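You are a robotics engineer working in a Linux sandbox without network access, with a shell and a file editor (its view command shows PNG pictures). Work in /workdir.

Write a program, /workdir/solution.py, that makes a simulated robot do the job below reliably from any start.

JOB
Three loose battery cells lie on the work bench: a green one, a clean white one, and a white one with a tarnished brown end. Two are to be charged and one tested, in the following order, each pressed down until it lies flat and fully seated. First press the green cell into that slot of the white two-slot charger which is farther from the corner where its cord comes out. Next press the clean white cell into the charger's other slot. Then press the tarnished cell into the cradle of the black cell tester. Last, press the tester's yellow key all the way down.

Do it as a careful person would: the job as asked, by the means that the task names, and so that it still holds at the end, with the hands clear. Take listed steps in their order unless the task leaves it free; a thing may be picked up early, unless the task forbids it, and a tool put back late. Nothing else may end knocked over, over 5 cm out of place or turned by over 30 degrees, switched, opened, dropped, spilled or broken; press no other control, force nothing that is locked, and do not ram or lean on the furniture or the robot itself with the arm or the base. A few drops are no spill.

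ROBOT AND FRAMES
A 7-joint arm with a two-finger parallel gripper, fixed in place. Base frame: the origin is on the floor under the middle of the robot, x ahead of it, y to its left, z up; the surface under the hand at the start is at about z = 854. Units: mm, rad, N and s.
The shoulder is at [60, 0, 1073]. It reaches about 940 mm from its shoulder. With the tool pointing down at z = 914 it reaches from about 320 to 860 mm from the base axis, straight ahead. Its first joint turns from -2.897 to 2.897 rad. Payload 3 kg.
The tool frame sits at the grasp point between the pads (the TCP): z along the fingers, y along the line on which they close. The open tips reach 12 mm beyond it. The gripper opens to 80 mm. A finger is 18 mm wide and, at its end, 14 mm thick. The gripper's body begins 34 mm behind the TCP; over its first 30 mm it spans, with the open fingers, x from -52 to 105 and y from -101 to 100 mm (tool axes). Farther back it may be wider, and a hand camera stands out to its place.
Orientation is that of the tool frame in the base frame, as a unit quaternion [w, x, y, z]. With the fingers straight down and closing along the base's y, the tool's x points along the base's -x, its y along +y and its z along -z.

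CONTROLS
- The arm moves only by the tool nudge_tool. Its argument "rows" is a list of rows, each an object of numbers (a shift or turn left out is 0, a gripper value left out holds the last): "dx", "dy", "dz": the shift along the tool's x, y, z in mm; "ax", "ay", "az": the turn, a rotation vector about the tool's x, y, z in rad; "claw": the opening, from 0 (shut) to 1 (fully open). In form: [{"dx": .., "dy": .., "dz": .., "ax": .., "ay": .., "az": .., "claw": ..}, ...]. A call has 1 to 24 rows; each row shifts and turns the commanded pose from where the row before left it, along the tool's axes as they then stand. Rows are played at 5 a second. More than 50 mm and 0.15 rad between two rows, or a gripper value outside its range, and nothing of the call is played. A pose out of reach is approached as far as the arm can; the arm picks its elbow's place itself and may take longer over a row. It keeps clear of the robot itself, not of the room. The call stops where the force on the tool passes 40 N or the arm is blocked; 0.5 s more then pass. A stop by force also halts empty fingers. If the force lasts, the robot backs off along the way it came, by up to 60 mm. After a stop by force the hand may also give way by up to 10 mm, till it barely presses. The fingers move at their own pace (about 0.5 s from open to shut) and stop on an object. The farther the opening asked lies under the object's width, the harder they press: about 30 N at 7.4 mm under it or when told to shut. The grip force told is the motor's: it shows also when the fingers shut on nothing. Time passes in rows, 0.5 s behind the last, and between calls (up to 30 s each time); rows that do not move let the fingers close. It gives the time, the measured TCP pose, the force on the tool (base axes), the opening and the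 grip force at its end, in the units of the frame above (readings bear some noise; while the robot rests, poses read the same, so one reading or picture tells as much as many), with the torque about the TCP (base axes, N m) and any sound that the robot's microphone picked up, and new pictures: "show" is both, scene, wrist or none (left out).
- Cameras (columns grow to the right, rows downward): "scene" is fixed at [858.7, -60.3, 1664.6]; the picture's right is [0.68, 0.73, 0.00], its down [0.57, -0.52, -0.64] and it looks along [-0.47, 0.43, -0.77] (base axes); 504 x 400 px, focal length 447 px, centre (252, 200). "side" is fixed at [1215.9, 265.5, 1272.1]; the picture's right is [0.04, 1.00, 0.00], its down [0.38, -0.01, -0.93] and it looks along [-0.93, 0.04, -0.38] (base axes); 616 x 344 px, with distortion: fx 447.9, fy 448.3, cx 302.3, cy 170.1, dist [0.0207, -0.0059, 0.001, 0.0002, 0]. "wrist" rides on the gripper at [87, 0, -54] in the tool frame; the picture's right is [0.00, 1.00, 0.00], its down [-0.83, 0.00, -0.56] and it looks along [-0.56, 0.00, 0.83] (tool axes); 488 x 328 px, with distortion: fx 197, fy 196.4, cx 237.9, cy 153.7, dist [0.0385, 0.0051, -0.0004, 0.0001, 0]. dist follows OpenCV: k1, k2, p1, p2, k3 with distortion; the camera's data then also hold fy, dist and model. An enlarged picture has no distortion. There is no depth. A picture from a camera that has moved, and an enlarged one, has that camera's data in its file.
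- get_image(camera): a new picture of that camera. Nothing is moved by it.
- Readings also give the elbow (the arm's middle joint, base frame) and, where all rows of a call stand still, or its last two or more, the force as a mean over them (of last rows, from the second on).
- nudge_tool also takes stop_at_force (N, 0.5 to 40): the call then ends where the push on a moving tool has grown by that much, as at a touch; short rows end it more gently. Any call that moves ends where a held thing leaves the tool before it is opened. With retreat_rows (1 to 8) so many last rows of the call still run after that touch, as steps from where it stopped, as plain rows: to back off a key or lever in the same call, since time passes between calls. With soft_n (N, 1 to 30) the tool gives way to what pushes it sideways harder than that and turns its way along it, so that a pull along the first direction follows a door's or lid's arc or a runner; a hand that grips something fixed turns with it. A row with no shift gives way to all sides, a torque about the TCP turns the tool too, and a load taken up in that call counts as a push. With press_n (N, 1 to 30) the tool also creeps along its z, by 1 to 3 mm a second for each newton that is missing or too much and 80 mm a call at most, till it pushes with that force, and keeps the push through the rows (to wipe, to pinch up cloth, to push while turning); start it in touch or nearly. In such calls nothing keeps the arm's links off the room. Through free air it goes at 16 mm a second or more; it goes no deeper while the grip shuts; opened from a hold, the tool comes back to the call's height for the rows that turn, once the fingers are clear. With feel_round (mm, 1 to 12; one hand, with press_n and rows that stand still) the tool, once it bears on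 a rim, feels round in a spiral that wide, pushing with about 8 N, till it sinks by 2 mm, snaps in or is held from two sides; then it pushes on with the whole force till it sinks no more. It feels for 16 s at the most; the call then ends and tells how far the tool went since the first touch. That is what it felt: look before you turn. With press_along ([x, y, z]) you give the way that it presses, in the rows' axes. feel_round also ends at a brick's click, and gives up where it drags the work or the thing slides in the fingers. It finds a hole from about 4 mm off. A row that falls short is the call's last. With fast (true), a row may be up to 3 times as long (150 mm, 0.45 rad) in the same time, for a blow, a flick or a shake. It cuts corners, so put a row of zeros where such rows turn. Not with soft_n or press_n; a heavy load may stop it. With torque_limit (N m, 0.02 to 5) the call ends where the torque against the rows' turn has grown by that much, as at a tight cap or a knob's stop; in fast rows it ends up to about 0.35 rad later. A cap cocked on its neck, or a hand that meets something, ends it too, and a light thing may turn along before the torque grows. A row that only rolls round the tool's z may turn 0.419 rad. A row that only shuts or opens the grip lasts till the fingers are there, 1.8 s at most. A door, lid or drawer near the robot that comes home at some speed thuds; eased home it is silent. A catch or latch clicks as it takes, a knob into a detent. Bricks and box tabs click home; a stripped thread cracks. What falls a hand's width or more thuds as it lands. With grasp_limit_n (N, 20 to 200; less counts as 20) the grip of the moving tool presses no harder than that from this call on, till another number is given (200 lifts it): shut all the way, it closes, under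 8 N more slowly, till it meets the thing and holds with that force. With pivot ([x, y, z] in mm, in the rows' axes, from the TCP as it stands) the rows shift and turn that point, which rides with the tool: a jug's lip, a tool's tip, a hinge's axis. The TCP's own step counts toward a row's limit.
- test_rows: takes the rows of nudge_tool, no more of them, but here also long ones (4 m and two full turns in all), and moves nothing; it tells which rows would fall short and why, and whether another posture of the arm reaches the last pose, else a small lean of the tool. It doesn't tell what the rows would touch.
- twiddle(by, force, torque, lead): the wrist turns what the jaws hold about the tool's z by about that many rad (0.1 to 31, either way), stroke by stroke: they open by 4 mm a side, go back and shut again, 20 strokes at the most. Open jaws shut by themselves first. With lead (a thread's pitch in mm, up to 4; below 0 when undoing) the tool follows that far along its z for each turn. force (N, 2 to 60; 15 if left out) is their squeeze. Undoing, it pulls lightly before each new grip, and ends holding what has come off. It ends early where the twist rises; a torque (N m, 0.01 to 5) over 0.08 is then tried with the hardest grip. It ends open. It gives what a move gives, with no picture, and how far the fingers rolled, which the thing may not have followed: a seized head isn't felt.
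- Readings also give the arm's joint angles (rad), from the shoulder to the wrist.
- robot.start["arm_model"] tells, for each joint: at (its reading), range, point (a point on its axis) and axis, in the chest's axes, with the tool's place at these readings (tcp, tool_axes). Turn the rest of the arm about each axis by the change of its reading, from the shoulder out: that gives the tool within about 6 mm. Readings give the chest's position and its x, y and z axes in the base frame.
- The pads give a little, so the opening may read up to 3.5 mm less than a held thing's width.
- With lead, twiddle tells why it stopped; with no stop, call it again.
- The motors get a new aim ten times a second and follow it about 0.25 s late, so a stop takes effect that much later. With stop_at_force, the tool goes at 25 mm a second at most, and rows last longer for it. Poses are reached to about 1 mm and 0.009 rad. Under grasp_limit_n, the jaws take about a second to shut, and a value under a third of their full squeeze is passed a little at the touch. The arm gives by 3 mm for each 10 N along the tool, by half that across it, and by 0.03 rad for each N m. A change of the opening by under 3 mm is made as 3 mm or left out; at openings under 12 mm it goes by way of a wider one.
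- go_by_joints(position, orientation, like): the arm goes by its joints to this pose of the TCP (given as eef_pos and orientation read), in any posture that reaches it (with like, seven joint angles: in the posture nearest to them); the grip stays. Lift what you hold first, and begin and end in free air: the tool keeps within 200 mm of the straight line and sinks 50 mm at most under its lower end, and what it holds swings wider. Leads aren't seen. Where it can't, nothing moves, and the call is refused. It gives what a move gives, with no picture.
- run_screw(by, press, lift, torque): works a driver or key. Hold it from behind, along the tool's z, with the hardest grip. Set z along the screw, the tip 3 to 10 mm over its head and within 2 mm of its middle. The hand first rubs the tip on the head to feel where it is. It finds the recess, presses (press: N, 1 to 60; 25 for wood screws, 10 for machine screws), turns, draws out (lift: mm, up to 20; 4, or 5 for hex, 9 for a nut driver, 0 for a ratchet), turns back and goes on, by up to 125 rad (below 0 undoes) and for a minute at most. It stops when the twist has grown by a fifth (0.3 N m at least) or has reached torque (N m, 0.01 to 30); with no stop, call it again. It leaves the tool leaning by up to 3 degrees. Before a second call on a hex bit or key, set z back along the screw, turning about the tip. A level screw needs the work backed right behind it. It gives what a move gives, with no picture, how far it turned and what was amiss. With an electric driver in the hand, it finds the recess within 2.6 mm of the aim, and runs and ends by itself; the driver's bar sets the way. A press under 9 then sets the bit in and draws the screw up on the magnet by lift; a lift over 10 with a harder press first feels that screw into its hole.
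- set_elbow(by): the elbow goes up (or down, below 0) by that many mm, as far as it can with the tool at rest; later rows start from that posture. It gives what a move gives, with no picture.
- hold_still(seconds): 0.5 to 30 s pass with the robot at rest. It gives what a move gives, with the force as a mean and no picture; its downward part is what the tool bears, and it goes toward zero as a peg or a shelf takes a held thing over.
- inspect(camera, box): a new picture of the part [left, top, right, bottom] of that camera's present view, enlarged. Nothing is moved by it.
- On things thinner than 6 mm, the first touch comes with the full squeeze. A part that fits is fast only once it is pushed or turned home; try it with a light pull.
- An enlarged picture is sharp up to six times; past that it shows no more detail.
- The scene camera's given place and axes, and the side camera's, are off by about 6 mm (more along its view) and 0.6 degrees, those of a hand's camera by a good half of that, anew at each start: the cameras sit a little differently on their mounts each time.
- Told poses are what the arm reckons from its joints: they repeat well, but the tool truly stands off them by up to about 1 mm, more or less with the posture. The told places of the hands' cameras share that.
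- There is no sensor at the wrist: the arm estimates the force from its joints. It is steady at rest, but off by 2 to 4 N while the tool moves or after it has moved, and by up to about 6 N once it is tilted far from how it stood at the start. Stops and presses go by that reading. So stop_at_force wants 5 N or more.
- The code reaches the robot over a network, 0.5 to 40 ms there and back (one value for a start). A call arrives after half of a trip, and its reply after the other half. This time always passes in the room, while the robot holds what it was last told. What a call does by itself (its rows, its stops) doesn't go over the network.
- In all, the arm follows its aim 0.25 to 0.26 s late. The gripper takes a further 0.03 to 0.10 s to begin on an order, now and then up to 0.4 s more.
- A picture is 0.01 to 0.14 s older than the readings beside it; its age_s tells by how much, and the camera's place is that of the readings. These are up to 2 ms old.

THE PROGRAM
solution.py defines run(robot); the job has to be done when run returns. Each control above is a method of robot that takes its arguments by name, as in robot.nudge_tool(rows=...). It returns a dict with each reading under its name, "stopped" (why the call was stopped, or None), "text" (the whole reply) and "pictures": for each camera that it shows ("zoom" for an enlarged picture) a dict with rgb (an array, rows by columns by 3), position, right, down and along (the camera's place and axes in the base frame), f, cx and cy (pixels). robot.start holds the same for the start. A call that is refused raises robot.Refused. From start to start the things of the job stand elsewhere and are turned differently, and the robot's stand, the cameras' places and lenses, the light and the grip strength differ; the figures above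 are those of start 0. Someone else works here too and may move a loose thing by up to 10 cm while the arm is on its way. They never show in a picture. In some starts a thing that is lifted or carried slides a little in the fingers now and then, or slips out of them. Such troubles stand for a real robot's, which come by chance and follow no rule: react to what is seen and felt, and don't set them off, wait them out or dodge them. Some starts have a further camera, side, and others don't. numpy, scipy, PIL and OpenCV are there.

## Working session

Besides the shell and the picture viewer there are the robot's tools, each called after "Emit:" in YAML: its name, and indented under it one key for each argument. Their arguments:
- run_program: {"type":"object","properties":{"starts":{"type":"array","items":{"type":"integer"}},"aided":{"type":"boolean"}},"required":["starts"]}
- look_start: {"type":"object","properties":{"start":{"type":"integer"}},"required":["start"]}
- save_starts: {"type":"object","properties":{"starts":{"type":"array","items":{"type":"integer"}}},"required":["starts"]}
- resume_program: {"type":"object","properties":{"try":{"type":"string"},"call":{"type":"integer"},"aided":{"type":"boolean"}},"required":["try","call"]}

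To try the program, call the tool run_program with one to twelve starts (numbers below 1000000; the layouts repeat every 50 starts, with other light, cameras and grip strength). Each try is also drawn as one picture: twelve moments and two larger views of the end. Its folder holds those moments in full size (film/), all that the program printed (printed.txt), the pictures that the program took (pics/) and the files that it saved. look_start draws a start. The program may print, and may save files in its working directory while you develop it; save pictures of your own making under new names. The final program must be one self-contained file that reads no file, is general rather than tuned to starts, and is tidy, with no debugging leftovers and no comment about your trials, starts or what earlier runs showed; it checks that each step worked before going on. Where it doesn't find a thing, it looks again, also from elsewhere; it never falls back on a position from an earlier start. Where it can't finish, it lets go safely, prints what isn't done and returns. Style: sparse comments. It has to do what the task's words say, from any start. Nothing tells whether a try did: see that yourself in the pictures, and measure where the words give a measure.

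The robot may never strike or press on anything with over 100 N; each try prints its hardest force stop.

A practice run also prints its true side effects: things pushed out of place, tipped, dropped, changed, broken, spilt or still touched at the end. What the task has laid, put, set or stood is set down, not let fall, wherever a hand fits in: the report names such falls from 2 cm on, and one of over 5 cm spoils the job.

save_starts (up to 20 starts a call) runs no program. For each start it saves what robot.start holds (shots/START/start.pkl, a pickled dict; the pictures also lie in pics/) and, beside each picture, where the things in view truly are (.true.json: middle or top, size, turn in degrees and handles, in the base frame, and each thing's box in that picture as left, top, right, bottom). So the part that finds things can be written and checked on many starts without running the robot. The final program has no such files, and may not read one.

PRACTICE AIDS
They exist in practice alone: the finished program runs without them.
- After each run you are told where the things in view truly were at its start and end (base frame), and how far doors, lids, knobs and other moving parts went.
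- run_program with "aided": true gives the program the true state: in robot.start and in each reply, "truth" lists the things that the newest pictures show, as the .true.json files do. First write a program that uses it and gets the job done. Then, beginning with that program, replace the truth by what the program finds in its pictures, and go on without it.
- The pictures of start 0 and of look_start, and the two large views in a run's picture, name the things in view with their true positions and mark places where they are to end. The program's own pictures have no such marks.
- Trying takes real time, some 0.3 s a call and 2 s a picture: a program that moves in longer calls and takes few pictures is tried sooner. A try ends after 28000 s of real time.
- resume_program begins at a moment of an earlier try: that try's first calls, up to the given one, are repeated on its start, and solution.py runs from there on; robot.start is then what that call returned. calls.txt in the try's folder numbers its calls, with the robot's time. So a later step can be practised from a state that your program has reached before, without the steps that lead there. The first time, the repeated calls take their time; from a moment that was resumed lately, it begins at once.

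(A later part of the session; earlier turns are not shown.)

```bash
cd /workdir && cat dev/ctl.py
```

```text
# ---------------------------------------------------------------- arm

class Setback(Exception):
    """A step did not work out; it may be tried again."""


def tool_axes(yaw, lean=0.0):
    """Fingers down, the hand camera facing along yaw; lean tips the camera further down."""
    return (Rotation.from_euler("z", yaw) * Rotation.from_euler("y", np.pi + lean)).as_matrix()


def bearing(point):
    return np.arctan2(point[1] - SHOULDER[1], point[0] - SHOULDER[0])


def wrist_turn(yaw, point):
    """The yaw against the arm's plane, counted so that it never crosses the wrist's stop."""
    return wrap(yaw - bearing(point) - np.pi / 4) + np.pi / 4


def wrist_allows(yaw, point):
    return -1.95 < wrist_turn(yaw, point) < 3.4


class Arm:
    def __init__(self, robot):
        self.robot = robot
        self.state = robot.start
        self.mount = np.zeros(6)
        self.lens = robot.start["pictures"]["wrist"]
        self.lens_axes = {k: self.axes.T @ self.lens[k] for k in ("right", "down", "along")}

    @property
    def position(self):
        return np.array(self.state["eef_pos"], float)

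    @property
    def axes(self):
        return Rotation.from_quat(np.roll(self.state["orientation"], -1)).as_matrix()

    @property
    def yaw(self):
        return np.arctan2(-self.axes[0, 1], self.axes[1, 1])

    @property
    def force(self):
        return np.array(self.state["wrist_force"], float)

    @property
    def holding(self):
        return self.state["grip_width"] > 6 and self.state["finger_force"] > 5

    def play(self, rows, **options):
        for first in range(0, len(rows), 24):
            self.state = self.robot.nudge_tool(rows=rows[first:first + 24], **options)
            if self.state["stopped"] or "out of reach" in self.state["text"]:
                raise Setback(self.state["stopped"] or "a pose was out of reach")

    def rows_to(self, target, yaw, lean=0.0, pace=40.0, turn_pace=0.135, height_at=None):
        """A straight move that starts and ends gently; height_at(place) may set its heights."""
        start, axes = self.position, self.axes
        first = bearing(start) + wrist_turn(self.yaw, start)
        turn = bearing(target) + wrist_turn(yaw, target) - first
        tilt = Rotation.from_matrix(tool_axes(first).T @ axes).as_rotvec()
        tipping = np.array([0.0, lean, 0.0]) - tilt
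        length = max(np.linalg.norm(target - start) / pace,
                     np.hypot(turn, np.linalg.norm(tipping)) / turn_pace)
        shares = np.r_[0.5, np.ones(int(length)), 0.5, 0.2] if length > 0.1 else np.ones(1)
        rows, place = [], start
        for t in np.cumsum(shares) / shares.sum():
            next_place = start + t * (target - start)
            if height_at is not None:
                next_place[2] = height_at(next_place)
            next_axes = tool_axes(first + t * turn) @ Rotation.from_rotvec(tilt + t * tipping).as_matrix()
            change = np.r_[axes.T @ (next_place - place),
                           Rotation.from_matrix(axes.T @ next_axes).as_rotvec()]
            rows.append(dict(zip(("dx", "dy", "dz", "ax", "ay", "az"), change.tolist())))
            place, axes = next_place, next_axes
        return rows

    def reaches(self, target, yaw, lean=0.0):
        if not wrist_allows(yaw, target):
            return False
        reply = self.robot.test_rows(rows=self.rows_to(target, yaw, lean, 120.0, 0.4))
        return "every row is in reach" in reply["text"]

    def move(self, target, yaw=None, lean=0.0, opening=None, **path):
        rows = self.rows_to(target, self.yaw if yaw is None else yaw, lean, **path)
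        if opening is not None:
            rows[0]["claw"] = opening / FULL_OPENING
        self.play(rows)

    def settle(self, target, yaw, **options):
        """Move, then take up what the joints' friction left over."""
        self.move(target, yaw, **options)
        for tolerance in (0.5, 0.8, 1.1):
            if flat_distance(target, self.position) > tolerance:
                self.move(self.position + 0.7 * (target - self.position), yaw)

    def shift(self, offset, rows=1):
        step = self.axes.T @ offset / rows
        self.play([dict(zip(("dx", "dy", "dz"), step.tolist()))] * rows)

    def rise(self, z):
        gap = z - self.position[2]
        if gap > 2:
            self.shift(gap * UP, int(gap / 20) + 1)

    def approach(self, z):
        """Straight down to a height, or to anything in the way."""
        rows = self.rows_to(at_height(self.position, z), self.yaw)
        self.state = self.robot.nudge_tool(rows=rows, stop_at_force=7)

    def grip(self, opening):
        self.play([{"claw": opening / FULL_OPENING}, {"dz": 0.0}])

    def push(self, strides):
        """Step down as far as strides(height, force, last advance) says, till it says 0.

        Side loads are steered out on the way. Eases off again and returns the height reached.
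        """
        start, bias = self.position, self.force
        pushed, height = np.zeros(3), np.inf
        for _ in range(30):
            force = self.force - bias
            advance, height = height - self.position[2], self.position[2]
            step = np.clip(0.6 * (start - self.position + 0.2 * force), -1, 1)
            step[2] = -strides(height, force[2], advance)
            if step[2] == 0 or self.force[2] > 33:
                break
            try:
                self.shift(step, 2)
            except Setback:
                if "force" not in (self.state["stopped"] or ""):
                    raise
                return min(height, self.position[2])
            pushed += step
        self.shift(self.position - start - pushed, 2)
        return height

    def touch(self, expected):
        """Sink till something bears the tool."""
        def strides(height, force, advance):
            if force > (4 if advance < 0.4 else 8) or height < expected - 8:
                return 0
            return 1.5 if force > 3 or advance < 0.4 else np.clip(height - expected, 1.5, 4)
        return self.push(strides)

    def press(self, bottom, home=True):
        """Press down to a height; with home, on till the tool stands firm there."""
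        def strides(height, force, advance):
            arrived = height < bottom + 0.6
            if force > 32 or arrived and (not home or force > (15 if advance < 0.4 else 25)):
                return 0
            return np.clip(min((32 - force) / 3, height - bottom + 3 * home), 1, 4)
        return self.push(strides)

    def camera(self):
        pose = {k: self.axes @ v for k, v in self.lens_axes.items()}
        return View({**self.lens, **pose, "position": self.position + self.axes @ HAND_CAMERA},
                    self.mount)

    def look(self, point=None, radius=None):
        """The hand camera's whole view, or the surroundings of a point enlarged."""
        self.state = self.robot.hold_still(seconds=0.5)
        if point is None:
            return View(self.robot.get_image(camera="wrist")["pictures"]["wrist"], self.mount)
        ring = point + radius * np.array([heading(a) for a in np.arange(12) * np.pi / 6])
        size = np.array(self.lens["rgb"].shape[1::-1])
        pixels = np.clip(self.camera().project(ring), 0, size)
        half = size / 2 * max((np.ptp(pixels, axis=0) / size).max(), 1 / 6)
        middle = np.clip((pixels.min(0) + pixels.max(0)) / 2, half, size - half)
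        box = np.r_[middle - half, middle + half].astype(int).tolist()
        return View(self.robot.inspect(camera="wrist", box=box)["pictures"]["zoom"], self.mount)

    def look_at_held(self):
        view = self.look(self.position + self.axes @ (HALF_LENGTH, 0, TIP - RADIUS), 22)
        if not self.holding:
            raise Setback("the cell slipped out")
        return end_pattern(view, self.position, self.axes)


# ---------------------------------------------------------------- the job

@dataclass
class Grip:
    """Where the fingers take a cell, in the cell's frame."""
    u: float
    v: float
    lengthwise: bool
    opening: float

    @property
    def central(self):
        return self.u == 0 and not self.lengthwise

    def on(self, cell):
        return cell.frame.moved(self.u, self.v, turn=self.lengthwise * np.pi / 2)


GRIPS = ([Grip(0, 0, False, 21)] + [Grip(u, 0, False, 18.5) for u in (0, -10, 10, -19, 19)]
         + [Grip(0, v, True, 58) for v in (0, -5, 5)])


class Job:
    def __init__(self, robot):
        self.robot, self.arm = robot, Arm(robot)
        self.devices = self.charger, self.tester = make_charger(), make_tester()
        self.bench = NOMINAL_BENCH  # as the hand camera sees it
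        self.site = None  # the charger's frame, as first measured
        self.touches = []
        self.last_seen = {}
        self.handled = set()
        self.in_hand = None
        self.failed_grips = []
        self.jammed = False

    @property
    def ground(self):
        """The tool's height with the finger tips on the bench."""
        return min(self.touches, default=self.bench + TIP)

    # -------- looking

    def hover(self, point, distance, yaws=None, lean=0.3, slant=0.0):
        """Bring the hand camera over a point, or slant radians short of it."""
        def target(yaw):
            return (point + distance * (np.cos(slant) * UP - np.sin(slant) * heading(yaw))
                    - tool_axes(yaw, lean) @ HAND_CAMERA)

        arm = self.arm
        if yaws is None:
            yaws = [arm.yaw] + [bearing(point) + turn for turn in (0.8, 1.6, 0.0, 2.3, 3.0)]
        if self.site is not None:  # tall things stand behind the devices
            yaws.sort(key=lambda yaw: max(self.site.local(target(yaw))[1], 85))
        arm.rise(self.ground + 60)
        for yaw in yaws:
            if arm.reaches(target(yaw), yaw, lean):
                arm.move(target(yaw), yaw, lean, FULL_OPENING)
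                return True
        return False

    def fixed_views(self, fresh=False):
        if not fresh:
            yield View(self.robot.start["pictures"]["scene"])
        for name in ("scene", "side"):
            if name in self.robot.start["pictures"]:
                yield View(self.robot.get_image(camera=name)["pictures"][name])

    def device_leads(self, device):
        if device.frame is not None:
            yield device.frame.at(v=35)
        centre = at_height(SHOULDER, self.bench + device.height)
        for view in self.fixed_views():
            score, frame = spot_device(view, device, centre, 900, 4.0)
            if score > 0.52:
                yield frame.at(v=35)
        for turn in (0.0, -0.5, -1.0, 0.5):
            yield centre + 550 * heading(bearing(self.robot.start["eef_pos"]) + turn)

    def find_device(self, device):
        """The first time, a match counts only if the labels in its slot bear it out."""
        for lead in self.device_leads(device):
            if not self.hover(lead, 260, lean=0.15, slant=0.2):
                continue
            score, frame = spot_device(self.arm.look(), device, lead, 180, 2.0)
            if score < 0.55:
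                continue
            if device.frame is None:
                self.hover(frame.origin, 200, lean=0.15, slant=0.1)
                frame = measure_slot(self.arm.look(frame.origin, 50), frame)
            if frame is not None:
                device.frame, device.located = frame, True
                return
        raise Setback(f"the {device.name} was not found")

    def calibrate(self):
        """Learn the hand camera's mounting and the bench's height from views round the charger."""
        self.find_device(self.charger)
        frame, sightings = self.charger.frame, []
        middle = frame.at(v=25)
        for turn, distance, lean, slant in ((0.2, 150, 0, 0.25), (0.2, 170, 0.4, 0),
                                            (1.57, 230, 0, 0.35), (1.57, 150, -0.3, 0.6),
                                            (2.9, 170, 0.4, 0), (2.9, 150, 0, 0.25)):
            yaws = [frame.yaw + turn + extra for extra in (0, -0.3, 0.3, 0.6)]
            if not self.hover(middle, distance, yaws, lean, slant):
                continue
            view = self.arm.look(middle, 55)
            for v in self.charger.slots:
                for end, point in zip((-1, 1), find_labels(view, frame.moved(v=v), 16) or ()):
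                    sightings.append((view.picture, (end * LABEL_OFFSET, v), view.project(point)))
        if len(sightings) < 14:
            raise Setback("too few of the charger's marks were seen")
        mount, frame, error = fit_mount(sightings, frame)
        if error > 0.5:
            raise Setback("the views of the charger disagree")
        self.arm.mount, self.charger.frame, self.site = mount, frame, frame
        self.bench = frame.origin[2] - self.charger.height

    def in_work_area(self, point):
        """Within reach, beside the devices or in front of them."""
        u, v = self.site.local(point)
        return -420 < u < 520 and -420 < v < 150 and 250 < flat_distance(point, (0, 0)) < 880

    def cell_leads(self, kind):
        if kind in self.last_seen:
            yield self.last_seen[kind]
        centre = at_height(self.site.at(60, -130), self.bench + RADIUS)
        for view in self.fixed_views(fresh=kind in self.last_seen):
            places = [frame.origin for _, frame in spot_cells(view, centre, 550, CUES[kind])]
            for place in list(filter(self.in_work_area, places))[:3]:
                if all(flat_distance(place, seen) > 30 for seen in self.last_seen.values()):
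                    yield place
        grid = [self.site.at(u, v) for u in range(-300, 500, 170) for v in (-280, -130, 20)]
        yield from sorted(filter(self.in_work_area, grid),
                          key=lambda place: flat_distance(place, self.arm.position))

    def search_bench(self, kind, lead):
        if not self.hover(lead, 240):
            return None
        spots = [rough for rough in spot_closely(self.arm.look(), lead, 220, CUES[kind])
                 if self.in_work_area(rough.origin)
                 and all(device.distance(rough.origin) > 3 for device in self.devices)]
        for rough in sorted(spots[:4], key=lambda frame: flat_distance(frame.origin, lead)):
            if (flat_distance(self.arm.camera().position, rough.origin) < 20
                    or self.hover(rough.origin, 200)):
                cell = measure_cell(self.arm.look(rough.origin, 56), rough)
                if cell is not None:
                    self.last_seen[cell.kind] = cell.frame.origin
                    if cell.kind == kind:
                        return cell
        return None

    def search_device(self, kind, device):
        """A cell that has fallen onto a device, or sticks in its slot."""
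        if not device.located:
            self.find_device(device)
        taken = [device.frame.moved(v=v) for v in device.filled]
        free = [device.frame.moved(v=v) for v in device.slots if v not in device.filled]
        middle = device.frame.at(5, 38, RADIUS + 4)
        self.hover(middle, 200)
        view = self.arm.look(middle, 100)
        spots = [rough for rough in spot_closely(view, middle, 80, CUES[kind], on_device=True)
                 if device.distance(rough.origin) < 3
                 and all(flat_distance(rough.origin, slot.origin) > 12 for slot in taken)]
        spots += [slot.moved(-SLEEVE_OFFSET, h=RADIUS + 4) for slot in free
                  if find_labels(view, slot) is None]
        for rough in spots:
            self.hover(rough.origin, 200)
            sleeve = fit_sleeve(self.arm.look(rough.origin, 45), rough, CUES[kind])
            if sleeve is not None:
                return Cell(kind, sleeve, device.raised_parts(), device)
        return None

    def find_cell(self, kind):
        for lead in self.cell_leads(kind):
            cell = self.search_bench(kind, at_height(lead, self.bench + RADIUS))
            for device in self.devices:
                if cell is None and kind in self.handled and device.distance(lead) < 50:
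                    cell = self.search_device(kind, device)
            if cell is not None:
                return cell
        raise Setback(f"the {kind} cell was not found")

    # -------- handling

    def choose_grip(self, cell, slot):
        """The grip with the most room for the fingers, and the tool's yaw for it."""
        def cost(grip):
            frame = grip.on(cell)
            u, v = frame.local(cell.clutter)
            in_the_way = (abs(u) < 11) & (abs(abs(v) - grip.opening / 2 - 9.5) < 9.5)
            failures = sum(tried is grip and flat_distance(place, frame.origin) < 8
                           for tried, place in self.failed_grips)
            return in_the_way.sum() + 25 * (not grip.central) + GRIPS.index(grip) + 200 * failures

        def effort(flip):
            here = wrist_turn(frame.yaw + flip, frame.origin)
            there = wrist_turn(slot.yaw + flip, slot.origin)
            return abs(here - there) + abs(here - 0.5) - 10 * wrist_allows(slot.yaw + flip, slot.origin)

        for grip in sorted(GRIPS, key=cost):
            frame = grip.on(cell)
            for flip in sorted((0.0, np.pi), key=effort):
                if self.arm.reaches(frame.at(h=TIP - RADIUS), frame.yaw + flip):
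                    return grip, flip
        raise Setback(f"the {cell.kind} cell is out of reach")

    def pick(self, cell, grip, flip):
        arm, frame = self.arm, grip.on(cell).moved(turn=flip)
        floor, uneven = (self.ground + cell.support.height, 11) if cell.support else (self.ground, 3)
        arm.move(at_height(frame.origin, floor + 60), frame.yaw)
        if cell.support is None and not lies_still(arm.look(), cell):
            raise Setback(f"the {cell.kind} cell has moved")
        self.failed_grips.append((grip, frame.origin))
        if cell.support:
            cell.support.located = False
        arm.settle(at_height(frame.origin, floor + 38), frame.yaw, opening=grip.opening)
        arm.approach(floor + 4)
        height = arm.touch(floor)
        if height > floor + uneven:
            raise Setback(f"the fingers did not get down beside the {cell.kind} cell")
        arm.shift(0.6 * UP)
        arm.grip(0)
        if abs(arm.state["grip_width"] + 1 - 2 * (HALF_LENGTH if grip.lengthwise else RADIUS)) > 2.5:
            arm.grip(grip.opening)
            raise Setback(f"the {cell.kind} cell was missed")
        self.failed_grips.pop()
        self.handled.add(cell.kind)
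        self.in_hand, self.jammed = cell.kind, False
        if cell.support is None:
            self.touches.append(height)

    def carry(self, target, yaw):
        """Low over the bench, and just high enough over the devices."""
        def height_at(place):
            distance = min(device.distance(place) for device in self.devices)
            return self.ground + np.interp(distance, (10, 40), (56, 42))

        self.arm.move(at_height(self.arm.position, height_at(self.arm.position)), pace=20)
        self.arm.move(at_height(target, height_at(target)), yaw, pace=24, height_at=height_at)

    def lay_down(self):
        """Set the held cell on a free part of the bench in front of the devices."""
        arm = self.arm
        area = self.site.moved(80, -150, -self.charger.height)
        clutter = find_clutter(next(self.fixed_views(fresh=True)), area.origin, 360, 2.0)

        def merit(place):
            room = np.linalg.norm(clutter - place, axis=1).min(initial=70)
            return room - 0.05 * flat_distance(place, arm.position)

        place = max((area.at(u, v) for u in axis(200, 20) for v in axis(60, 20)), key=merit)
        self.carry(place, bearing(place) + np.pi / 2)
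        arm.approach(self.ground + 10)
        arm.touch(self.ground)
        arm.grip(arm.state["grip_width"] + 6)

    def wedge(self, device, v, flip):
        """Push the held cell between the slot's contacts, short of the rails, and let go."""
        arm, floor = self.arm, self.ground + device.height
        gripped = arm.look_at_held()
        slot = device.frame.moved(v=v)
        self.carry(slot.moved(turn=flip).at(36), slot.yaw + flip)
        slot = measure_slot(arm.look(slot.origin, 38), slot)
        if slot is None:
            device.located = False
            raise Setback(f"the {device.name}'s slot is not where it was")
        device.frame, yaw = slot.moved(v=-v), slot.yaw + flip
        aim = slot.origin - OUTWARD_GIVE * heading(bearing(slot.origin))
        arm.settle(at_height(aim, floor + CONTACT_HEIGHT + 9), yaw, pace=20)
        carried = arm.look_at_held()
        if not -3 < measure_slide(gripped, carried) < 5.5:
            raise Setback("the cell has slid too far in the fingers")
        arm.move(at_height(aim, floor + CONTACT_HEIGHT), yaw, pace=5)
        arm.press(floor + THROAT_HEIGHT, home=False)
        if abs(measure_slide(carried, arm.look_at_held())) > 2:
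            raise Setback("the cell does not enter level")
        if arm.press(floor + RAIL_HEIGHT + 2, home=False) > floor + THROAT_HEIGHT + 2:
            raise Setback("the cell did not go between the contacts")
        arm.grip(2 * RADIUS + 5)

    def seat(self, device, place, yaw):
        """Press the cell home with shut fingers; their height then tells whether it is."""
        arm, seated = self.arm, self.ground + device.height + 2 * RADIUS
        arm.rise(seated + 16)
        arm.settle(at_height(place, seated + 14), yaw, pace=15)
        arm.grip(0)
        proud = arm.press(seated) - seated
        if not -2.5 < proud < 1.1:
            device.located, self.jammed = False, proud > 4
            raise Setback("the cell did not go home")

    def load(self, kind, device, v):
        arm = self.arm
        if not device.located:
            self.find_device(device)
        cell = self.find_cell(kind)
        slot = device.frame.moved(v=v)
        if cell.support is device and lies_in(cell.frame, slot) and not self.jammed:
            place, yaw = cell.frame.origin + SLEEVE_OFFSET * heading(slot.yaw), self.yaw_along(slot)
            arm.move(at_height(place, self.ground + 70), yaw, opening=0)
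        else:
            grip, flip = self.choose_grip(cell, slot)
            self.pick(cell, grip, flip)
            if cell.support or not grip.central or not wrist_allows(slot.yaw + flip, slot.origin):
                raise Setback(f"the {kind} cell has to be laid down for a better grip")
            self.wedge(device, v, flip)
            slot, place, yaw = device.frame.moved(v=v), arm.position, arm.yaw
        self.seat(device, place, yaw)
        self.hover(slot.origin, 160, lean=0.15, slant=0.1)
        if find_labels(arm.look(slot.origin, 50), slot):
            raise Setback(f"the {kind} cell does not cover its slot")
        self.in_hand = None
        device.filled += (v,)

    def yaw_along(self, frame):
        return min((frame.yaw, frame.yaw + np.pi),
                   key=lambda yaw: abs(wrap(yaw - self.arm.yaw)) - 10 * wrist_allows(yaw, frame.origin))

    def press_key(self):
        arm, tester = self.arm, self.tester
        if not tester.located:
            self.find_device(tester)
        key = tester.frame.at(*KEY)
        self.hover(key, 160, lean=0.15, slant=0.1)
        key = measure_key(arm.look(key, 40), key)
        if key is None:
            tester.located = False
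            raise Setback("the key is not where it was")
        yaw, top = self.yaw_along(Frame(key, tester.frame.yaw)), self.ground + tester.height + KEY[2]
        arm.move(at_height(key, top + 30), yaw, opening=0)
        arm.move(at_height(key, top + 4), yaw, pace=12)
        if not KEY_TRAVEL - 0.9 < top - arm.press(top - KEY_TRAVEL) < KEY_TRAVEL + 2:
            raise Setback("the key did not come to its stop")

    # -------- setbacks

    def recover(self):
        try:
            if self.arm.holding:
                self.lay_down()
        finally:
            if self.in_hand is not None:
                self.last_seen[self.in_hand] = self.arm.position
        self.in_hand = None

    def attempt(self, step):
        for _ in range(TRIES):
            try:
                self.recover()
                step()
                return True
            except (Setback, self.robot.Refused) as setback:
                print(f"Setback: {setback}")
        return False


def run(robot):
    job = Job(robot)
    charger, tester = job.devices
    steps = (("find the charger", job.calibrate),
             ("find the tester", lambda: job.find_device(tester)),
             ("seat the green cell", lambda: job.load("green", charger, charger.slots[0])),
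             ("seat the clean white cell", lambda: job.load("white", charger, charger.slots[1])),
             ("seat the tarnished cell", lambda: job.load("tarnished", tester, tester.slots[0])),
             ("press the tester's key", job.press_key))
    for done, (_, step) in enumerate(steps):
        if not job.attempt(step):
            print("Not done: " + ", ".join(name for name, _ in steps[done:]))
            break
    job.attempt(lambda: job.arm.rise(job.ground + 170))
```

```bash
cd /workdir && cat dev/wrap.py dev/build.py dev/sum.py dev/pm.py; ls; ls runs 2>/dev/null | tail -30
```

```text
_run = run
def run(robot):
    import sys, pickle, traceback, time
    log = open("log.txt", "w"); out = sys.stdout; sys.stdout = log
    np.set_printoptions(precision=2, suppress=True, linewidth=200)
    Frame.__repr__ = lambda f: "F(%.1f %.1f %.1f @%.0f)" % (*f.origin, np.degrees(wrap(f.yaw)))
    data = []; S = {"last": robot.start}
    def who():
        return "/".join(f.name for f in traceback.extract_stack() if f.filename.endswith("solution.py") and f.name not in ("run", "call", "who", "play", "w", "<genexpr>", "<lambda>", "attempt"))
    class Proxy:
        start = {k: v for k, v in robot.start.items() if k != "truth"}; Refused = robot.Refused
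        def __getattr__(self, n):
            def call(**kw):
                fault = FAULTS[0] if FAULTS and S.get("armed") else None; tag = who(); r = None
                if n == "nudge_tool" and fault and fault[0] == "drop" and tag.startswith("load/wedge/" + fault[1]) and (fault[1] != "carry" or sum(abs(x["dx"]) + abs(x["dy"]) for x in kw["rows"]) > 20):
                    rows = [dict(x) for x in kw["rows"][:max(1, round(fault[2] * len(kw["rows"])))]]; rows[-1]["claw"] = 0.22
                    if fault[2] >= 1: rows = kw["rows"] + [{"dz": 0.0}, {"claw": 0.22}]
                    r = robot.nudge_tool(rows=rows[-23:] + [{"claw": 0.0}]); r["stopped"] = "injected drop"; print("INJ", FAULTS.pop(0)); S["armed"] = False
                r = r or getattr(robot, n)(**kw); T = r.pop("truth", None) or []; S["n"] = S.get("n", 0) + 1
                if n == "test_rows": print(S["n"], "test", r["text"].replace("\n", " | ")[:230]); return r
                if r.get("pictures"):
                    data.append(dict(n=S["n"], tag=who(), pic=list(r["pictures"].values())[0], truth=T, pos=np.array(S["last"]["eef_pos"]), q=S["last"]["orientation"])); return r
                S["last"] = r; p = np.array(r["eef_pos"]); R = Rotation.from_quat(np.roll(r["orientation"], -1)).as_matrix()
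                c = min([t for t in T if t["name"].endswith(" cell")], key=lambda t: np.linalg.norm(t["centre"] - p), default=None)
                e = "" if c is None or np.linalg.norm(c["centre"] - p) > 120 else f"cell {np.round(R.T @ (c['centre'] - p), 1)} t{c['tilt']}"
                sl = min([t for t in T if "top" in t], key=lambda t: np.linalg.norm(t["top"] - p), default=None)
                if e and sl and np.linalg.norm(sl["top"] - p) < 60:
                    F = Frame(np.array(sl["top"]), np.radians(sl["yaw"])); e += f" slot {sl['top'][:2]} c{np.round(F.local(np.array(c['centre'])), 1)} t{np.round(F.local(p), 1)}"
                ex = [x for x in r["text"].split("\n") if not x.startswith(("time", "eef", "orien", "wrist_f", "ft_", "grip_w", "finger_f", "joint", "elbow", "chest", "stops so", "mean f"))]
                print(S["n"], who(), r["time"], r["eef_pos"], r["wrist_force"], r["grip_width"], r["finger_force"], e, "!! %s" % ex if ex else "")
                return r
            return call
    def spy(name):
        f = globals()[name]
        def w(*a, **k):
            r = f(*a, **k); print("  >", name, r[:4] if isinstance(r, list) else (r.kind, r.frame) if isinstance(r, Cell) else r)
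            if name == "fit_mount": S["mount"] = r[0], r[1].origin
            return r
        globals()[name] = w
    for name in SPY:
        if name in globals(): spy(name)
    import os; print("cwd", os.getcwd())
    FAULTS = list(PLANS.get(tuple(round(x) for x in next((t["top"] for t in robot.start.get("truth", []) if t["name"] == "front charger bay"), (0, 0))[:2]), []))
    load0, pick0 = Job.load, Job.pick
    def load(self, kind, *a):
        if S.get("kind") != kind: S["kind"], S["armed"] = kind, True
        return load0(self, kind, *a)
    def w(self, cell, *a):
        if FAULTS and S.get("armed") and FAULTS[0][0] == "axial":
            cell.frame = cell.frame.moved(FAULTS[0][1]); print("INJ", FAULTS.pop(0)); S["armed"] = False
        return pick0(self, cell, *a)
    load.__code__ = load.__code__.replace(co_name="w"); Job.load, Job.pick = load, w
    try: _run(Proxy())
    finally:
        print("END", [(t["foot_top_z"], t["tilt"]) for t in (data[-1]["truth"] if data else []) if t["name"].endswith(" cell")])
        sys.stdout = out; log.close(); pickle.dump((S.get("mount"), data), open("d.pkl", "wb"))
SPY = "spot_device measure_slot fit_mount spot_cells measure_cell lies_still measure_key measure_slide".split()
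import sys,json
plans=eval(sys.argv[1]) if len(sys.argv)>1 else {}
P={}
for s,f in plans.items():
    t=[t for t in json.load(open(f'/workdir/shots/{s%50}/pics/000_scene.true.json'))['things'] if t['name']=='front charger bay'][0]
    P[tuple(round(x) for x in t['top'][:2])]=f
open('/workdir/solution.py','w').write(''.join(open('/workdir/dev/'+n).read() for n in('vis.py','ctl.py','wrap.py'))+'PLANS = %r\n'%P)
import re,glob,sys,numpy as np
for d in sorted(glob.glob('/workdir/runs/%s_*'%sys.argv[1]),key=lambda d:int(re.findall(r'start(\d+)',d)[0])):
    L=open(d+'/log.txt').read().split('\n'); out=[];cur=None
    for l in L+['0 x 0 [0,0,0] [0,0,0]']:
        m=re.match(r'\d+ (\S+) \S+ (\[.*?\]) (\[.*?\])',l)
        if not m: continue
        tag,p,f=m[1],eval(m[2]),eval(m[3])
        if '/push/' in tag:
            if cur is None: cur=[tag,[],l]
            cur[1].append((p[2],f[2]));last=l
        elif cur: out.append((cur[0],min(z for z,_ in cur[1]),max(f for _,f in cur[1]),cur[2],last));cur=None
    s='';t=0
    for tag,z,f,first,last in out:
        if 'touch' in tag: t=z; s+=' |%.1f(%d)'%(z,f)
        else:
            if 'wedge' in tag and 'h' not in s.split('|')[-1]: s+=' h'+','.join(re.search(r'cell \[(.*?)\]',first)[1].split()[::2])
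            s+=' %.1f(%d)'%(z-t,f)
            m=re.search(r' c\[(.*?)\]',last)
            if 'seat' in tag and m: s+='v'+m[1].split()[1]
    print(d.split('_start')[-1],s,'\n     slides',[round(float(l.split()[-1]),1) for l in L if '> measure_slide' in l],[l for l in L if l.startswith('END')])
    for l in L:
        if l.startswith(('Setback','Not done','INJ')): print('    ',l[:90])
import sys,pickle,cv2,re
sys.path.insert(0,'/workdir/dev')
from mont import *
ims=[]
for d in sys.argv[3:]:
    _,D=pickle.load(open('/workdir/runs/'+d+'/d.pkl','rb'))
    E=eval("[e for e in D if re.search(sys.argv[1],e['tag'])]["+sys.argv[2]+"]")
    for e in E: ims.append(cv2.putText(cv2.resize(e['pic']['rgb'],(366,246),interpolation=cv2.INTER_AREA),d[-2:]+':%d'%e['n'],(5,20),0,.6,(0,255,255),2))
mont(ims,min(4,len(ims)),'/workdir/dev/a.png')
dev
pics
runs
shots
solution.py
start0
005_start0
006_start1
006_start2
006_start3
006_start4
006_start5
006_start6
007_start7
008_start10
008_start11
008_start12
008_start13
008_start8
008_start9
009_start12
009_start20
009_start27
009_start29
009_start32
009_start37
010_start14
010_start15
010_start16
010_start17
010_start18
011_start16
011_start17
011_start19
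011_start21
011_start22
```

```bash
cd /workdir && python3 dev/pm.py search_device 0:8 011_start21; ls runs/011_start21; grep -n -E "INJ|Setback|Not done" runs/011_start21/log.txt | head -30; cat runs/011_start21/printed.txt | head -20
```

```text
calls.txt
d.pkl
film
film.png
log.txt
pics
printed.txt
solution.py
66:INJ ('drop', 'settle', 0.5)
68:Setback: injected drop
92:Setback: the green cell has to be laid down for a better grip
190:INJ ('drop', 'settle', 0.5)
192:Setback: injected drop
194:Setback: stopped in row 3: the held thing left the tool; the commanded pose is now the measured one
223:Setback: the cell did not go home
249:Setback: the white cell has to be laid down for a better grip
360:INJ ('drop', 'settle', 0.5)
362:Setback: injected drop
566:Setback: the tarnished cell was not found
732:Setback: the tarnished cell was not found
894:Setback: the tarnished cell was not found
1083:Setback: the tarnished cell was not found
1236:Setback: the tarnished cell was not found
1388:Setback: the tarnished cell was not found
1539:Setback: the tarnished cell was not found
1694:Setback: the tarnished cell was not found
1855:Setback: the tarnished cell was not found
1856:Not done: seat the tarnished cell, press the tester's key
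```

View /workdir/dev/a.png

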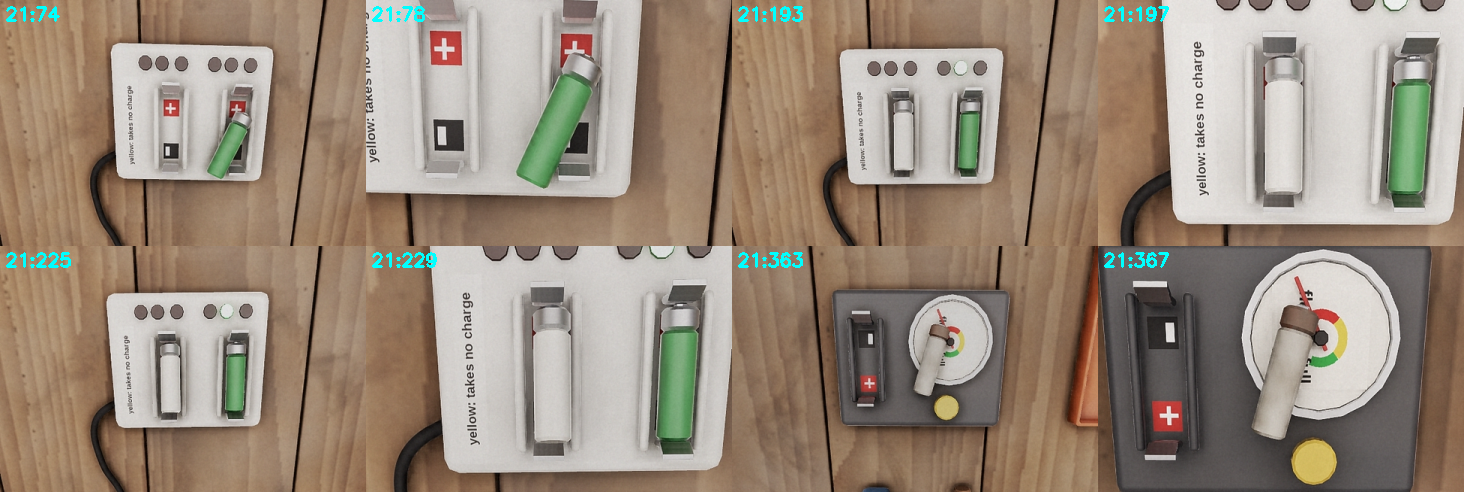

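```bash
cd /workdir && sed -n 186,260p runs/011_start21/log.txt | cut -c1-260; sed -n 360,385p runs/011_start21/log.txt | cut -c1-260
```

```text
178 load/wedge/carry/move 159.9 [404.1, 196.3, 909.8] [0.9, 0.2, 0.7] 13.0 24.5 cell [-2.1 -0.1  5.8] t0 
179 load/wedge/carry/move 163.8 [576.6, 508.9, 920.6] [0.4, 0.1, 0.0] 13.0 24.3 cell [-2.6 -0.1  5.6] t1 slot [598.0, 481.0] c[-37.8   0.3] t[-35.2   0.3] 
180 load/wedge/look 164.8 [576.5, 508.4, 920.6] [-0.7, 0.4, 0.6] 13.0 23.8 cell [-2.2  0.1  5.6] t1 slot [598.0, 481.0] c[-37.   -0.3] t[-34.8  -0.1] 
  > measure_slot F(599.3 480.7 881.0 @-51)
INJ ('drop', 'settle', 0.5)
182 load/wedge/settle/move 166.4 [591.5, 489.9, 920.3] [-1.5, 0.1, 1.2] 12.8 24.3 cell [-18.7   0.8  14.4] t0 slot [598.0, 481.0] c[-29.8  -0.8] t[-11.    0.4] 
Setback: injected drop
184 recover/lay_down/carry/move 167.4 [591.7, 489.8, 923.1] [-0.4, 0.0, 1.4] 0.0 18.6 cell [ 5.9  1.8 30.1] t13 slot [596.0, 485.0] c[-0.5 -2.2] t[-6.4 -0.3] !! ['stopped in row 3: the held thing left the tool; the commanded pose is now the measured one']
Setback: stopped in row 3: the held thing left the tool; the commanded pose is now the measured one
185 load/find_cell/search_bench/hover/rise/shift 168.2 [591.9, 489.5, 926.8] [-2.0, 0.4, 1.0] 0.0 18.6 cell [ 5.4  1.8 33.8] t13 slot [596.0, 485.0] c[-0.5 -2.2] t[-6.1 -0.4] 
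186 test every row is in reach
187 load/find_cell/search_bench/hover/move 169.7 [549.2, 542.6, 1024.7] [-1.0, -1.8, 0.7] 79.8 0.2  
188 load/find_cell/search_bench/look 170.8 [549.4, 542.4, 1024.9] [-1.0, -1.8, 0.8] 79.8 0.1  
  > spot_cells [(0.246376633644104, F(571.7 405.8 862.0 @160)), (0.2197253257036209, F(531.7 445.8 862.0 @120)), (0.11044502258300781, F(601.7 707.8 862.0 @90)), (0.1000293493270874, F(583.7 563.8 862.0 @150))]
  > spot_cells [(0.19337022304534912, F(546.9 452.2 862.0 @130)), (0.1097152829170227, F(593.3 484.2 862.0 @130)), (0.10085457563400269, F(546.9 548.2 862.0 @130)), (0.09970312565565109, F(529.3 447.4 862.0 @130))]
190 test every row is in reach
191 load/find_cell/search_device/hover/move 172.4 [551.1, 521.6, 1014.6] [-1.5, -1.6, -0.3] 79.8 0.0  
192 load/find_cell/search_device/look 173.4 [551.1, 521.6, 1014.4] [-1.2, -1.6, -0.2] 79.8 0.1  
  > spot_cells [(0.2589021921157837, F(593.9 484.5 892.0 @130)), (0.23228013515472412, F(559.5 450.9 892.0 @130)), (0.12619687616825104, F(541.1 452.5 892.0 @130)), (0.122437484562397, F(566.7 419.7 892.0 @125))]
194 test every row is in reach
195 load/find_cell/search_device/hover/move 174.7 [551.9, 536.7, 1014.9] [-0.2, -0.6, 0.3] 79.8 0.1  
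196 load/find_cell/search_device/look 175.7 [551.9, 536.6, 1015.2] [0.0, -0.5, 0.4] 79.8 0.0  
198 load/move 177.3 [594.6, 482.7, 936.7] [-1.1, -0.4, 1.4] 0.0 19.2 cell [-1.4 -0.3 43.7] t13 slot [596.0, 485.0] c[-0.5 -2.2] t[ 0.9 -2.5] 
199 load/seat/settle/move 178.6 [594.5, 482.9, 920.8] [-1.6, 0.2, 0.4] 0.0 19.0 cell [-1.2 -0.3 27.8] t13 slot [596.0, 485.0] c[-0.5 -2.2] t[ 0.7 -2.5] 
200 load/seat/settle/move 179.3 [594.4, 482.9, 921.0] [-1.7, 0.3, 0.4] 0.0 19.4 cell [-1.2 -0.4 28. ] t13 slot [596.0, 485.0] c[-0.5 -2.2] t[ 0.6 -2.6] 
201 load/seat/grip 180.3 [594.4, 483.0, 921.0] [-1.8, 0.2, 0.4] 0.0 18.5 cell [-1.1 -0.3 28. ] t13 slot [596.0, 485.0] c[-0.5 -2.2] t[ 0.5 -2.5] 
202 load/seat/press/push/shift 181.2 [594.5, 482.8, 917.3] [-0.8, -0.6, 0.6] 0.0 18.8 cell [-1.3 -0.3 24.3] t13 slot [596.0, 485.0] c[-0.5 -2.2] t[ 0.8 -2.6] 
203 load/seat/press/push/shift 182.1 [594.7, 483.3, 915.0] [-2.4, -1.3, 7.0] 0.0 19.0 cell [-1.   0.1 22. ] t13 slot [596.0, 485.0] c[-0.5 -2.2] t[ 0.5 -2.1] 
204 load/seat/press/push/shift 183.1 [595.2, 483.0, 914.7] [-2.7, -1.3, 9.7] 0.0 19.1 cell [-1.5  0.4 21.7] t13 slot [596.0, 485.0] c[-0.5 -2.2] t[ 1.1 -1.9] 
205 load/seat/press/push/shift 184.0 [595.3, 483.0, 914.6] [-3.3, -1.1, 16.0] 0.0 18.8 cell [-1.5  0.5 21.6] t13 slot [596.0, 485.0] c[-0.5 -2.2] t[ 1.1 -1.8] 
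206 load/seat/press/push/shift 184.9 [595.3, 483.0, 914.5] [-2.1, -1.4, 22.0] 0.0 18.8 cell [-0.9 -0.2 21.5] t13 slot [596.0, 485.0] c[ 0.1 -1.4] t[ 1.1 -1.8] 
207 load/seat/press/push/shift 185.9 [595.3, 483.0, 914.5] [-3.5, -2.9, 27.0] 0.0 18.9 cell [-0.8 -0.1 21.5] t13 slot [596.0, 485.0] c[ 0.1 -1.4] t[ 1.1 -1.8] 
208 load/seat/press/push/shift 186.8 [595.3, 483.0, 914.4] [-1.2, -2.3, 29.4] 0.0 18.5 cell [-0.8 -0.1 21.4] t13 slot [596.0, 485.0] c[ 0.1 -1.4] t[ 1.1 -1.8] 
209 load/seat/press/push/shift 187.8 [595.3, 483.0, 914.4] [0.7, -0.4, 30.6] 0.0 19.0 cell [-0.7  0.  21.4] t13 slot [596.0, 485.0] c[ 0.1 -1.4] t[ 1.1 -1.8] 
210 load/seat/press/push/shift 188.7 [595.2, 483.0, 914.4] [0.3, -1.1, 31.8] 0.0 19.3 cell [-0.7 -0.1 21.4] t13 slot [596.0, 485.0] c[ 0.1 -1.4] t[ 1.1 -1.9] 
211 load/seat/press/push/shift 189.6 [595.2, 483.0, 914.4] [-0.3, -1.3, 33.6] 0.0 19.6 cell [-0.7 -0.1 21.4] t13 slot [596.0, 485.0] c[ 0.1 -1.4] t[ 1.1 -1.9] 
212 load/seat/press/push/shift 190.6 [596.1, 482.7, 915.0] [-2.1, -0.4, 2.2] 0.0 18.5 cell [-1.6  0.  22. ] t13 slot [596.0, 485.0] c[ 0.1 -1.4] t[ 1.9 -1.4] 
Setback: the cell did not go home
213 load/find_device/hover/rise/shift 191.3 [596.3, 483.1, 926.1] [-1.2, -1.1, -1.3] 0.0 19.2 cell [-1.4  0.3 33.1] t13 slot [596.0, 485.0] c[ 0.1 -1.4] t[ 1.7 -1. ] 
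214 test every row is in reach
215 load/find_device/hover/move 193.1 [571.1, 491.6, 1070.5] [-2.0, -0.9, -2.3] 79.6 0.1  
216 load/find_device/look 194.1 [571.1, 491.7, 1070.2] [-2.0, -0.9, -2.0] 79.6 0.0  
  > spot_device (0.7340773940086365, F(558.6 449.5 881.0 @-48))
218 test every row is in reach
219 load/find_cell/search_bench/hover/move 195.7 [549.2, 542.5, 1024.7] [-1.1, -2.0, 0.6] 79.6 0.1  
220 load/find_cell/search_bench/look 196.7 [549.3, 542.3, 1024.8] [-1.0, -1.9, 0.6] 79.6 0.1  
  > spot_cells [(0.22897641360759735, F(527.7 455.8 862.0 @110)), (0.1330174058675766, F(559.7 413.8 862.0 @120)), (0.0936632752418518, F(603.7 435.8 862.0 @150)), (0.08772159367799759, F(593.7 483.8 862.0 @130))]
  > spot_cells [(0.1862075924873352, F(547.7 453.0 862.0 @130)), (0.12185810506343842, F(595.7 482.6 862.0 @130)), (0.09255422651767731, F(623.7 429.8 862.0 @40)), (0.09140108525753021, F(619.7 521.0 862.0 @130))]
222 test every row is in reach
223 load/find_cell/search_device/hover/move 198.3 [549.4, 523.9, 1014.4] [-2.5, -1.4, -0.2] 79.6 0.1  
224 load/find_cell/search_device/look 199.4 [549.3, 524.0, 1014.3] [-2.5, -1.3, -0.4] 79.6 0.1  
  > spot_cells [(0.37764084339141846, F(595.0 484.1 892.0 @130)), (0.24859759211540222, F(559.8 452.1 892.0 @130)), (0.1266191601753235, F(540.6 454.5 892.0 @130)), (0.11179083585739136, F(567.0 420.1 892.0 @125))]
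226 test every row is in reach
227 load/find_cell/search_device/hover/move 200.6 [553.0, 536.6, 1015.4] [-0.2, -0.5, -0.7] 79.6 0.0  
228 load/find_cell/search_device/look 201.7 [553.0, 536.6, 1015.3] [-0.2, -0.7, -0.6] 79.6 0.0  
230 test every row is in reach
231 load/pick/move 203.2 [593.3, 487.1, 953.5] [0.2, 0.6, 1.4] 79.6 0.0 cell [ 3.5  0.8 60.5] t13 
232 load/pick/settle/move 204.4 [592.5, 486.6, 930.5] [0.0, -0.1, -0.4] 20.7 0.1 cell [ 3.6 -0.2 37.5] t13 slot [596.0, 485.0] c[ 0.1 -1.4] t[-3.4 -1.7] 
233 load/pick/approach 206.5 [592.3, 486.7, 899.3] [-0.2, -1.1, 2.1] 20.8 0.2 cell [ 3.8 -0.4  6.3] t13 slot [596.0, 485.0] c[ 0.1 -1.4] t[-3.6 -1.8] !! ["stopped in row 3: the force on the tool changed by as much as was asked; the commanded pose now lies on t
234 load/pick/touch/push/shift 207.5 [592.6, 487.0, 899.2] [-2.0, -3.3, 8.7] 20.2 0.1 cell [3.8 0.  6.2] t13 slot [596.0, 485.0] c[ 0.1 -1.4] t[-3.7 -1.4] 
235 load/pick/touch/push/shift 208.4 [592.6, 487.0, 899.3] [-0.5, -1.7, 2.3] 20.7 0.0 cell [3.8 0.  6.3] t13 slot [596.0, 486.0] c[ 0.9 -2. ] t[-2.9 -2. ] 
236 load/pick/shift 209.1 [592.5, 486.8, 900.3] [-0.2, -0.1, 2.0] 20.7 0.2 cell [ 3.7 -0.2  7.3] t13 slot [596.0, 486.0] c[ 0.9 -2. ] t[-2.8 -2.2] 
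237 load/pick/grip 210.3 [592.4, 486.7, 900.4] [-1.5, 0.1, 0.8] 13.2 24.0 cell [3.1 0.4 7.4] t14 slot [596.0, 485.0] c[-0.5 -2.2] t[-3.6 -1.7] 
Setback: the white cell has to be laid down for a better grip
239 recover/lay_down/carry/move 211.8 [592.6, 486.5, 922.6] [-1.4, 0.6, -1.9] 13.2 23.7 cell [2.8 0.5 7.6] t14 slot [596.0, 485.0] c[-0.5 -2.2] t[-3.3 -1.7] 
240 recover/lay_down/carry/move 214.3 [416.7, 481.5, 908.9] [-2.0, 1.8, -0.2] 13.2 23.8 cell [3.3 0.7 6.9] t13 
241 recover/lay_down/approach 216.1 [416.7, 481.5, 876.5] [-0.3, 0.4, 0.4] 13.2 23.8 cell [3.4 0.7 6.5] t14 
242 recover/lay_down/touch/push/shift 217.1 [416.5, 481.5, 874.5] [-2.4, -0.8, 3.2] 13.0 24.3 cell [3.5 0.5 7.5] t14 
243 recover/lay_down/touch/push/shift 218.0 [416.5, 482.6, 872.0] [-4.5, -0.5, 6.7] 13.2 24.0 cell [3.5 0.6 6. ] t10 
244 recover/lay_down/touch/push/shift 218.9 [416.0, 482.7, 870.7] [-4.1, 1.8, 6.3] 13.2 23.6 cell [4.  0.4 5.7] t8 
245 recover/lay_down/touch/push/shift 219.9 [415.8, 481.5, 869.6] [-3.2, 2.5, 5.7] 13.0 23.9 cell [4.1 0.1 5.6] t6 
246 recover/lay_down/touch/push/shift 220.8 [415.7, 481.5, 867.4] [-1.4, 2.0, 5.8] 13.2 24.0 cell [4.1 0.1 5.4] t2 
247 recover/lay_down/touch/push/shift 221.8 [416.1, 481.7, 867.2] [-3.4, -0.3, 9.1] 13.0 23.5 cell [3.9 0.5 5.2] t2 
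248 recover/lay_down/touch/push/shift 222.7 [415.4, 482.0, 867.4] [-1.5, 0.4, 2.2] 13.0 23.5 cell [3.3 0.1 5.4] t2 
249 recover/lay_down/grip 224.0 [415.4, 482.0, 867.4] [-1.5, 0.4, 1.1] 19.1 0.1 cell [3.9 0.9 5.4] t0 
INJ ('drop', 'settle', 0.5)
344 load/wedge/settle/move 315.4 [683.3, 259.2, 918.9] [-0.8, -1.4, 1.5] 0.0 17.6 cell [13.8 48.6 35.2] t180 slot [675.0, 270.0] c[-0.8 48.3] t[13.6 -0.3] 
Setback: injected drop
345 load/find_cell/search_bench/hover/rise/shift 316.1 [683.7, 259.6, 927.1] [-1.4, -0.1, -0.5] 0.0 18.5 cell [13.7 48.  43.4] t180 slot [675.0, 270.0] c[-0.8 48.3] t[13.6  0.2] 
346 test every row is in reach
347 load/find_cell/search_bench/hover/move 317.7 [725.8, 208.2, 1025.3] [-0.4, -0.6, 0.3] 80.0 0.0  
348 load/find_cell/search_bench/look 318.7 [725.8, 208.3, 1025.2] [-0.8, 0.6, 0.6] 80.0 0.2  
  > spot_cells [(0.21326065063476562, F(711.3 339.2 862.0 @0)), (0.20327426493167877, F(735.3 323.2 862.0 @100)), (0.18980416655540466, F(775.3 149.2 862.0 @130)), (0.10672616958618164, F(695.3 327.2 862.0 @70))]
  > spot_cells [(0.20040825009346008, F(816.9 88.8 862.0 @160)), (0.11829500645399094, F(686.5 256.8 862.0 @130)), (0.0997064858675003, F(745.7 408.8 862.0 @130)), (0.0986786037683487, F(717.7 303.2 862.0 @115))]
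350 test every row is in reach
351 load/find_cell/search_bench/hover/move 322.1 [816.1, 97.5, 984.6] [-0.7, 0.7, -0.5] 80.0 0.0  
352 load/find_cell/search_bench/look 323.1 [816.0, 97.5, 984.5] [-1.4, 1.0, -0.2] 80.0 0.1  
  > measure_cell None
354 test would fall short: row 1, 2, 3 (row 1: the arm is stretched; short by 32.0 mm and 0.0 rad; no clear posture reaches the last pose from here; it does with the tool turned by [-0.052, -0.506, -0.105] rad about the base axes)
355 test would fall short: row 1, 2, 3, 4, 5, 6, 7 (row 1: the arm is stretched; short by 8.0 mm and 0.175 rad; no clear posture reaches the last pose from here)
356 test would fall short: row 1, 2, 3, 4, 5, 6, 7, 8, 9 (row 1: the arm is stretched; short by 4.0 mm and 0.175 rad; another posture of the arm reaches the last pose)
357 test would fall short: row 1, 2, 3, 4, 5 (row 1: the arm is stretched; short by 13.0 mm and 0.157 rad; no clear posture reaches the last pose from here)
358 test would fall short: row 1, 2, 3, 4, 5, 6, 7 (row 1: the arm is stretched; short by 2.0 mm and 0.175 rad; another posture of the arm reaches the last pose)
359 test would fall short: row 1, 2, 3, 4, 5, 6 (row 1: the arm is stretched; short by 1.0 mm and 0.209 rad; another posture of the arm reaches the last pose)
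360 test every row is in reach
361 load/find_cell/search_device/hover/move 325.1 [753.6, 238.1, 1011.5] [-0.4, 1.4, 1.4] 80.0 0.0  
362 load/find_cell/search_device/look 326.1 [753.7, 238.0, 1011.5] [-0.1, 1.2, 1.6] 80.0 0.1  
  > spot_cells [(0.1713910698890686, F(714.0 298.1 888.0 @110)), (0.07500807195901871, F(687.6 258.1 888.0 @125))]
364 test every row is in reach
365 load/find_cell/search_device/hover/move 327.4 [757.1, 245.8, 1010.3] [0.3, 1.5, 0.7] 80.0 0.1  
366 load/find_cell/search_device/look 328.4 [757.0, 245.8, 1010.5] [0.5, 1.2, 0.6] 80.0 0.0  
```

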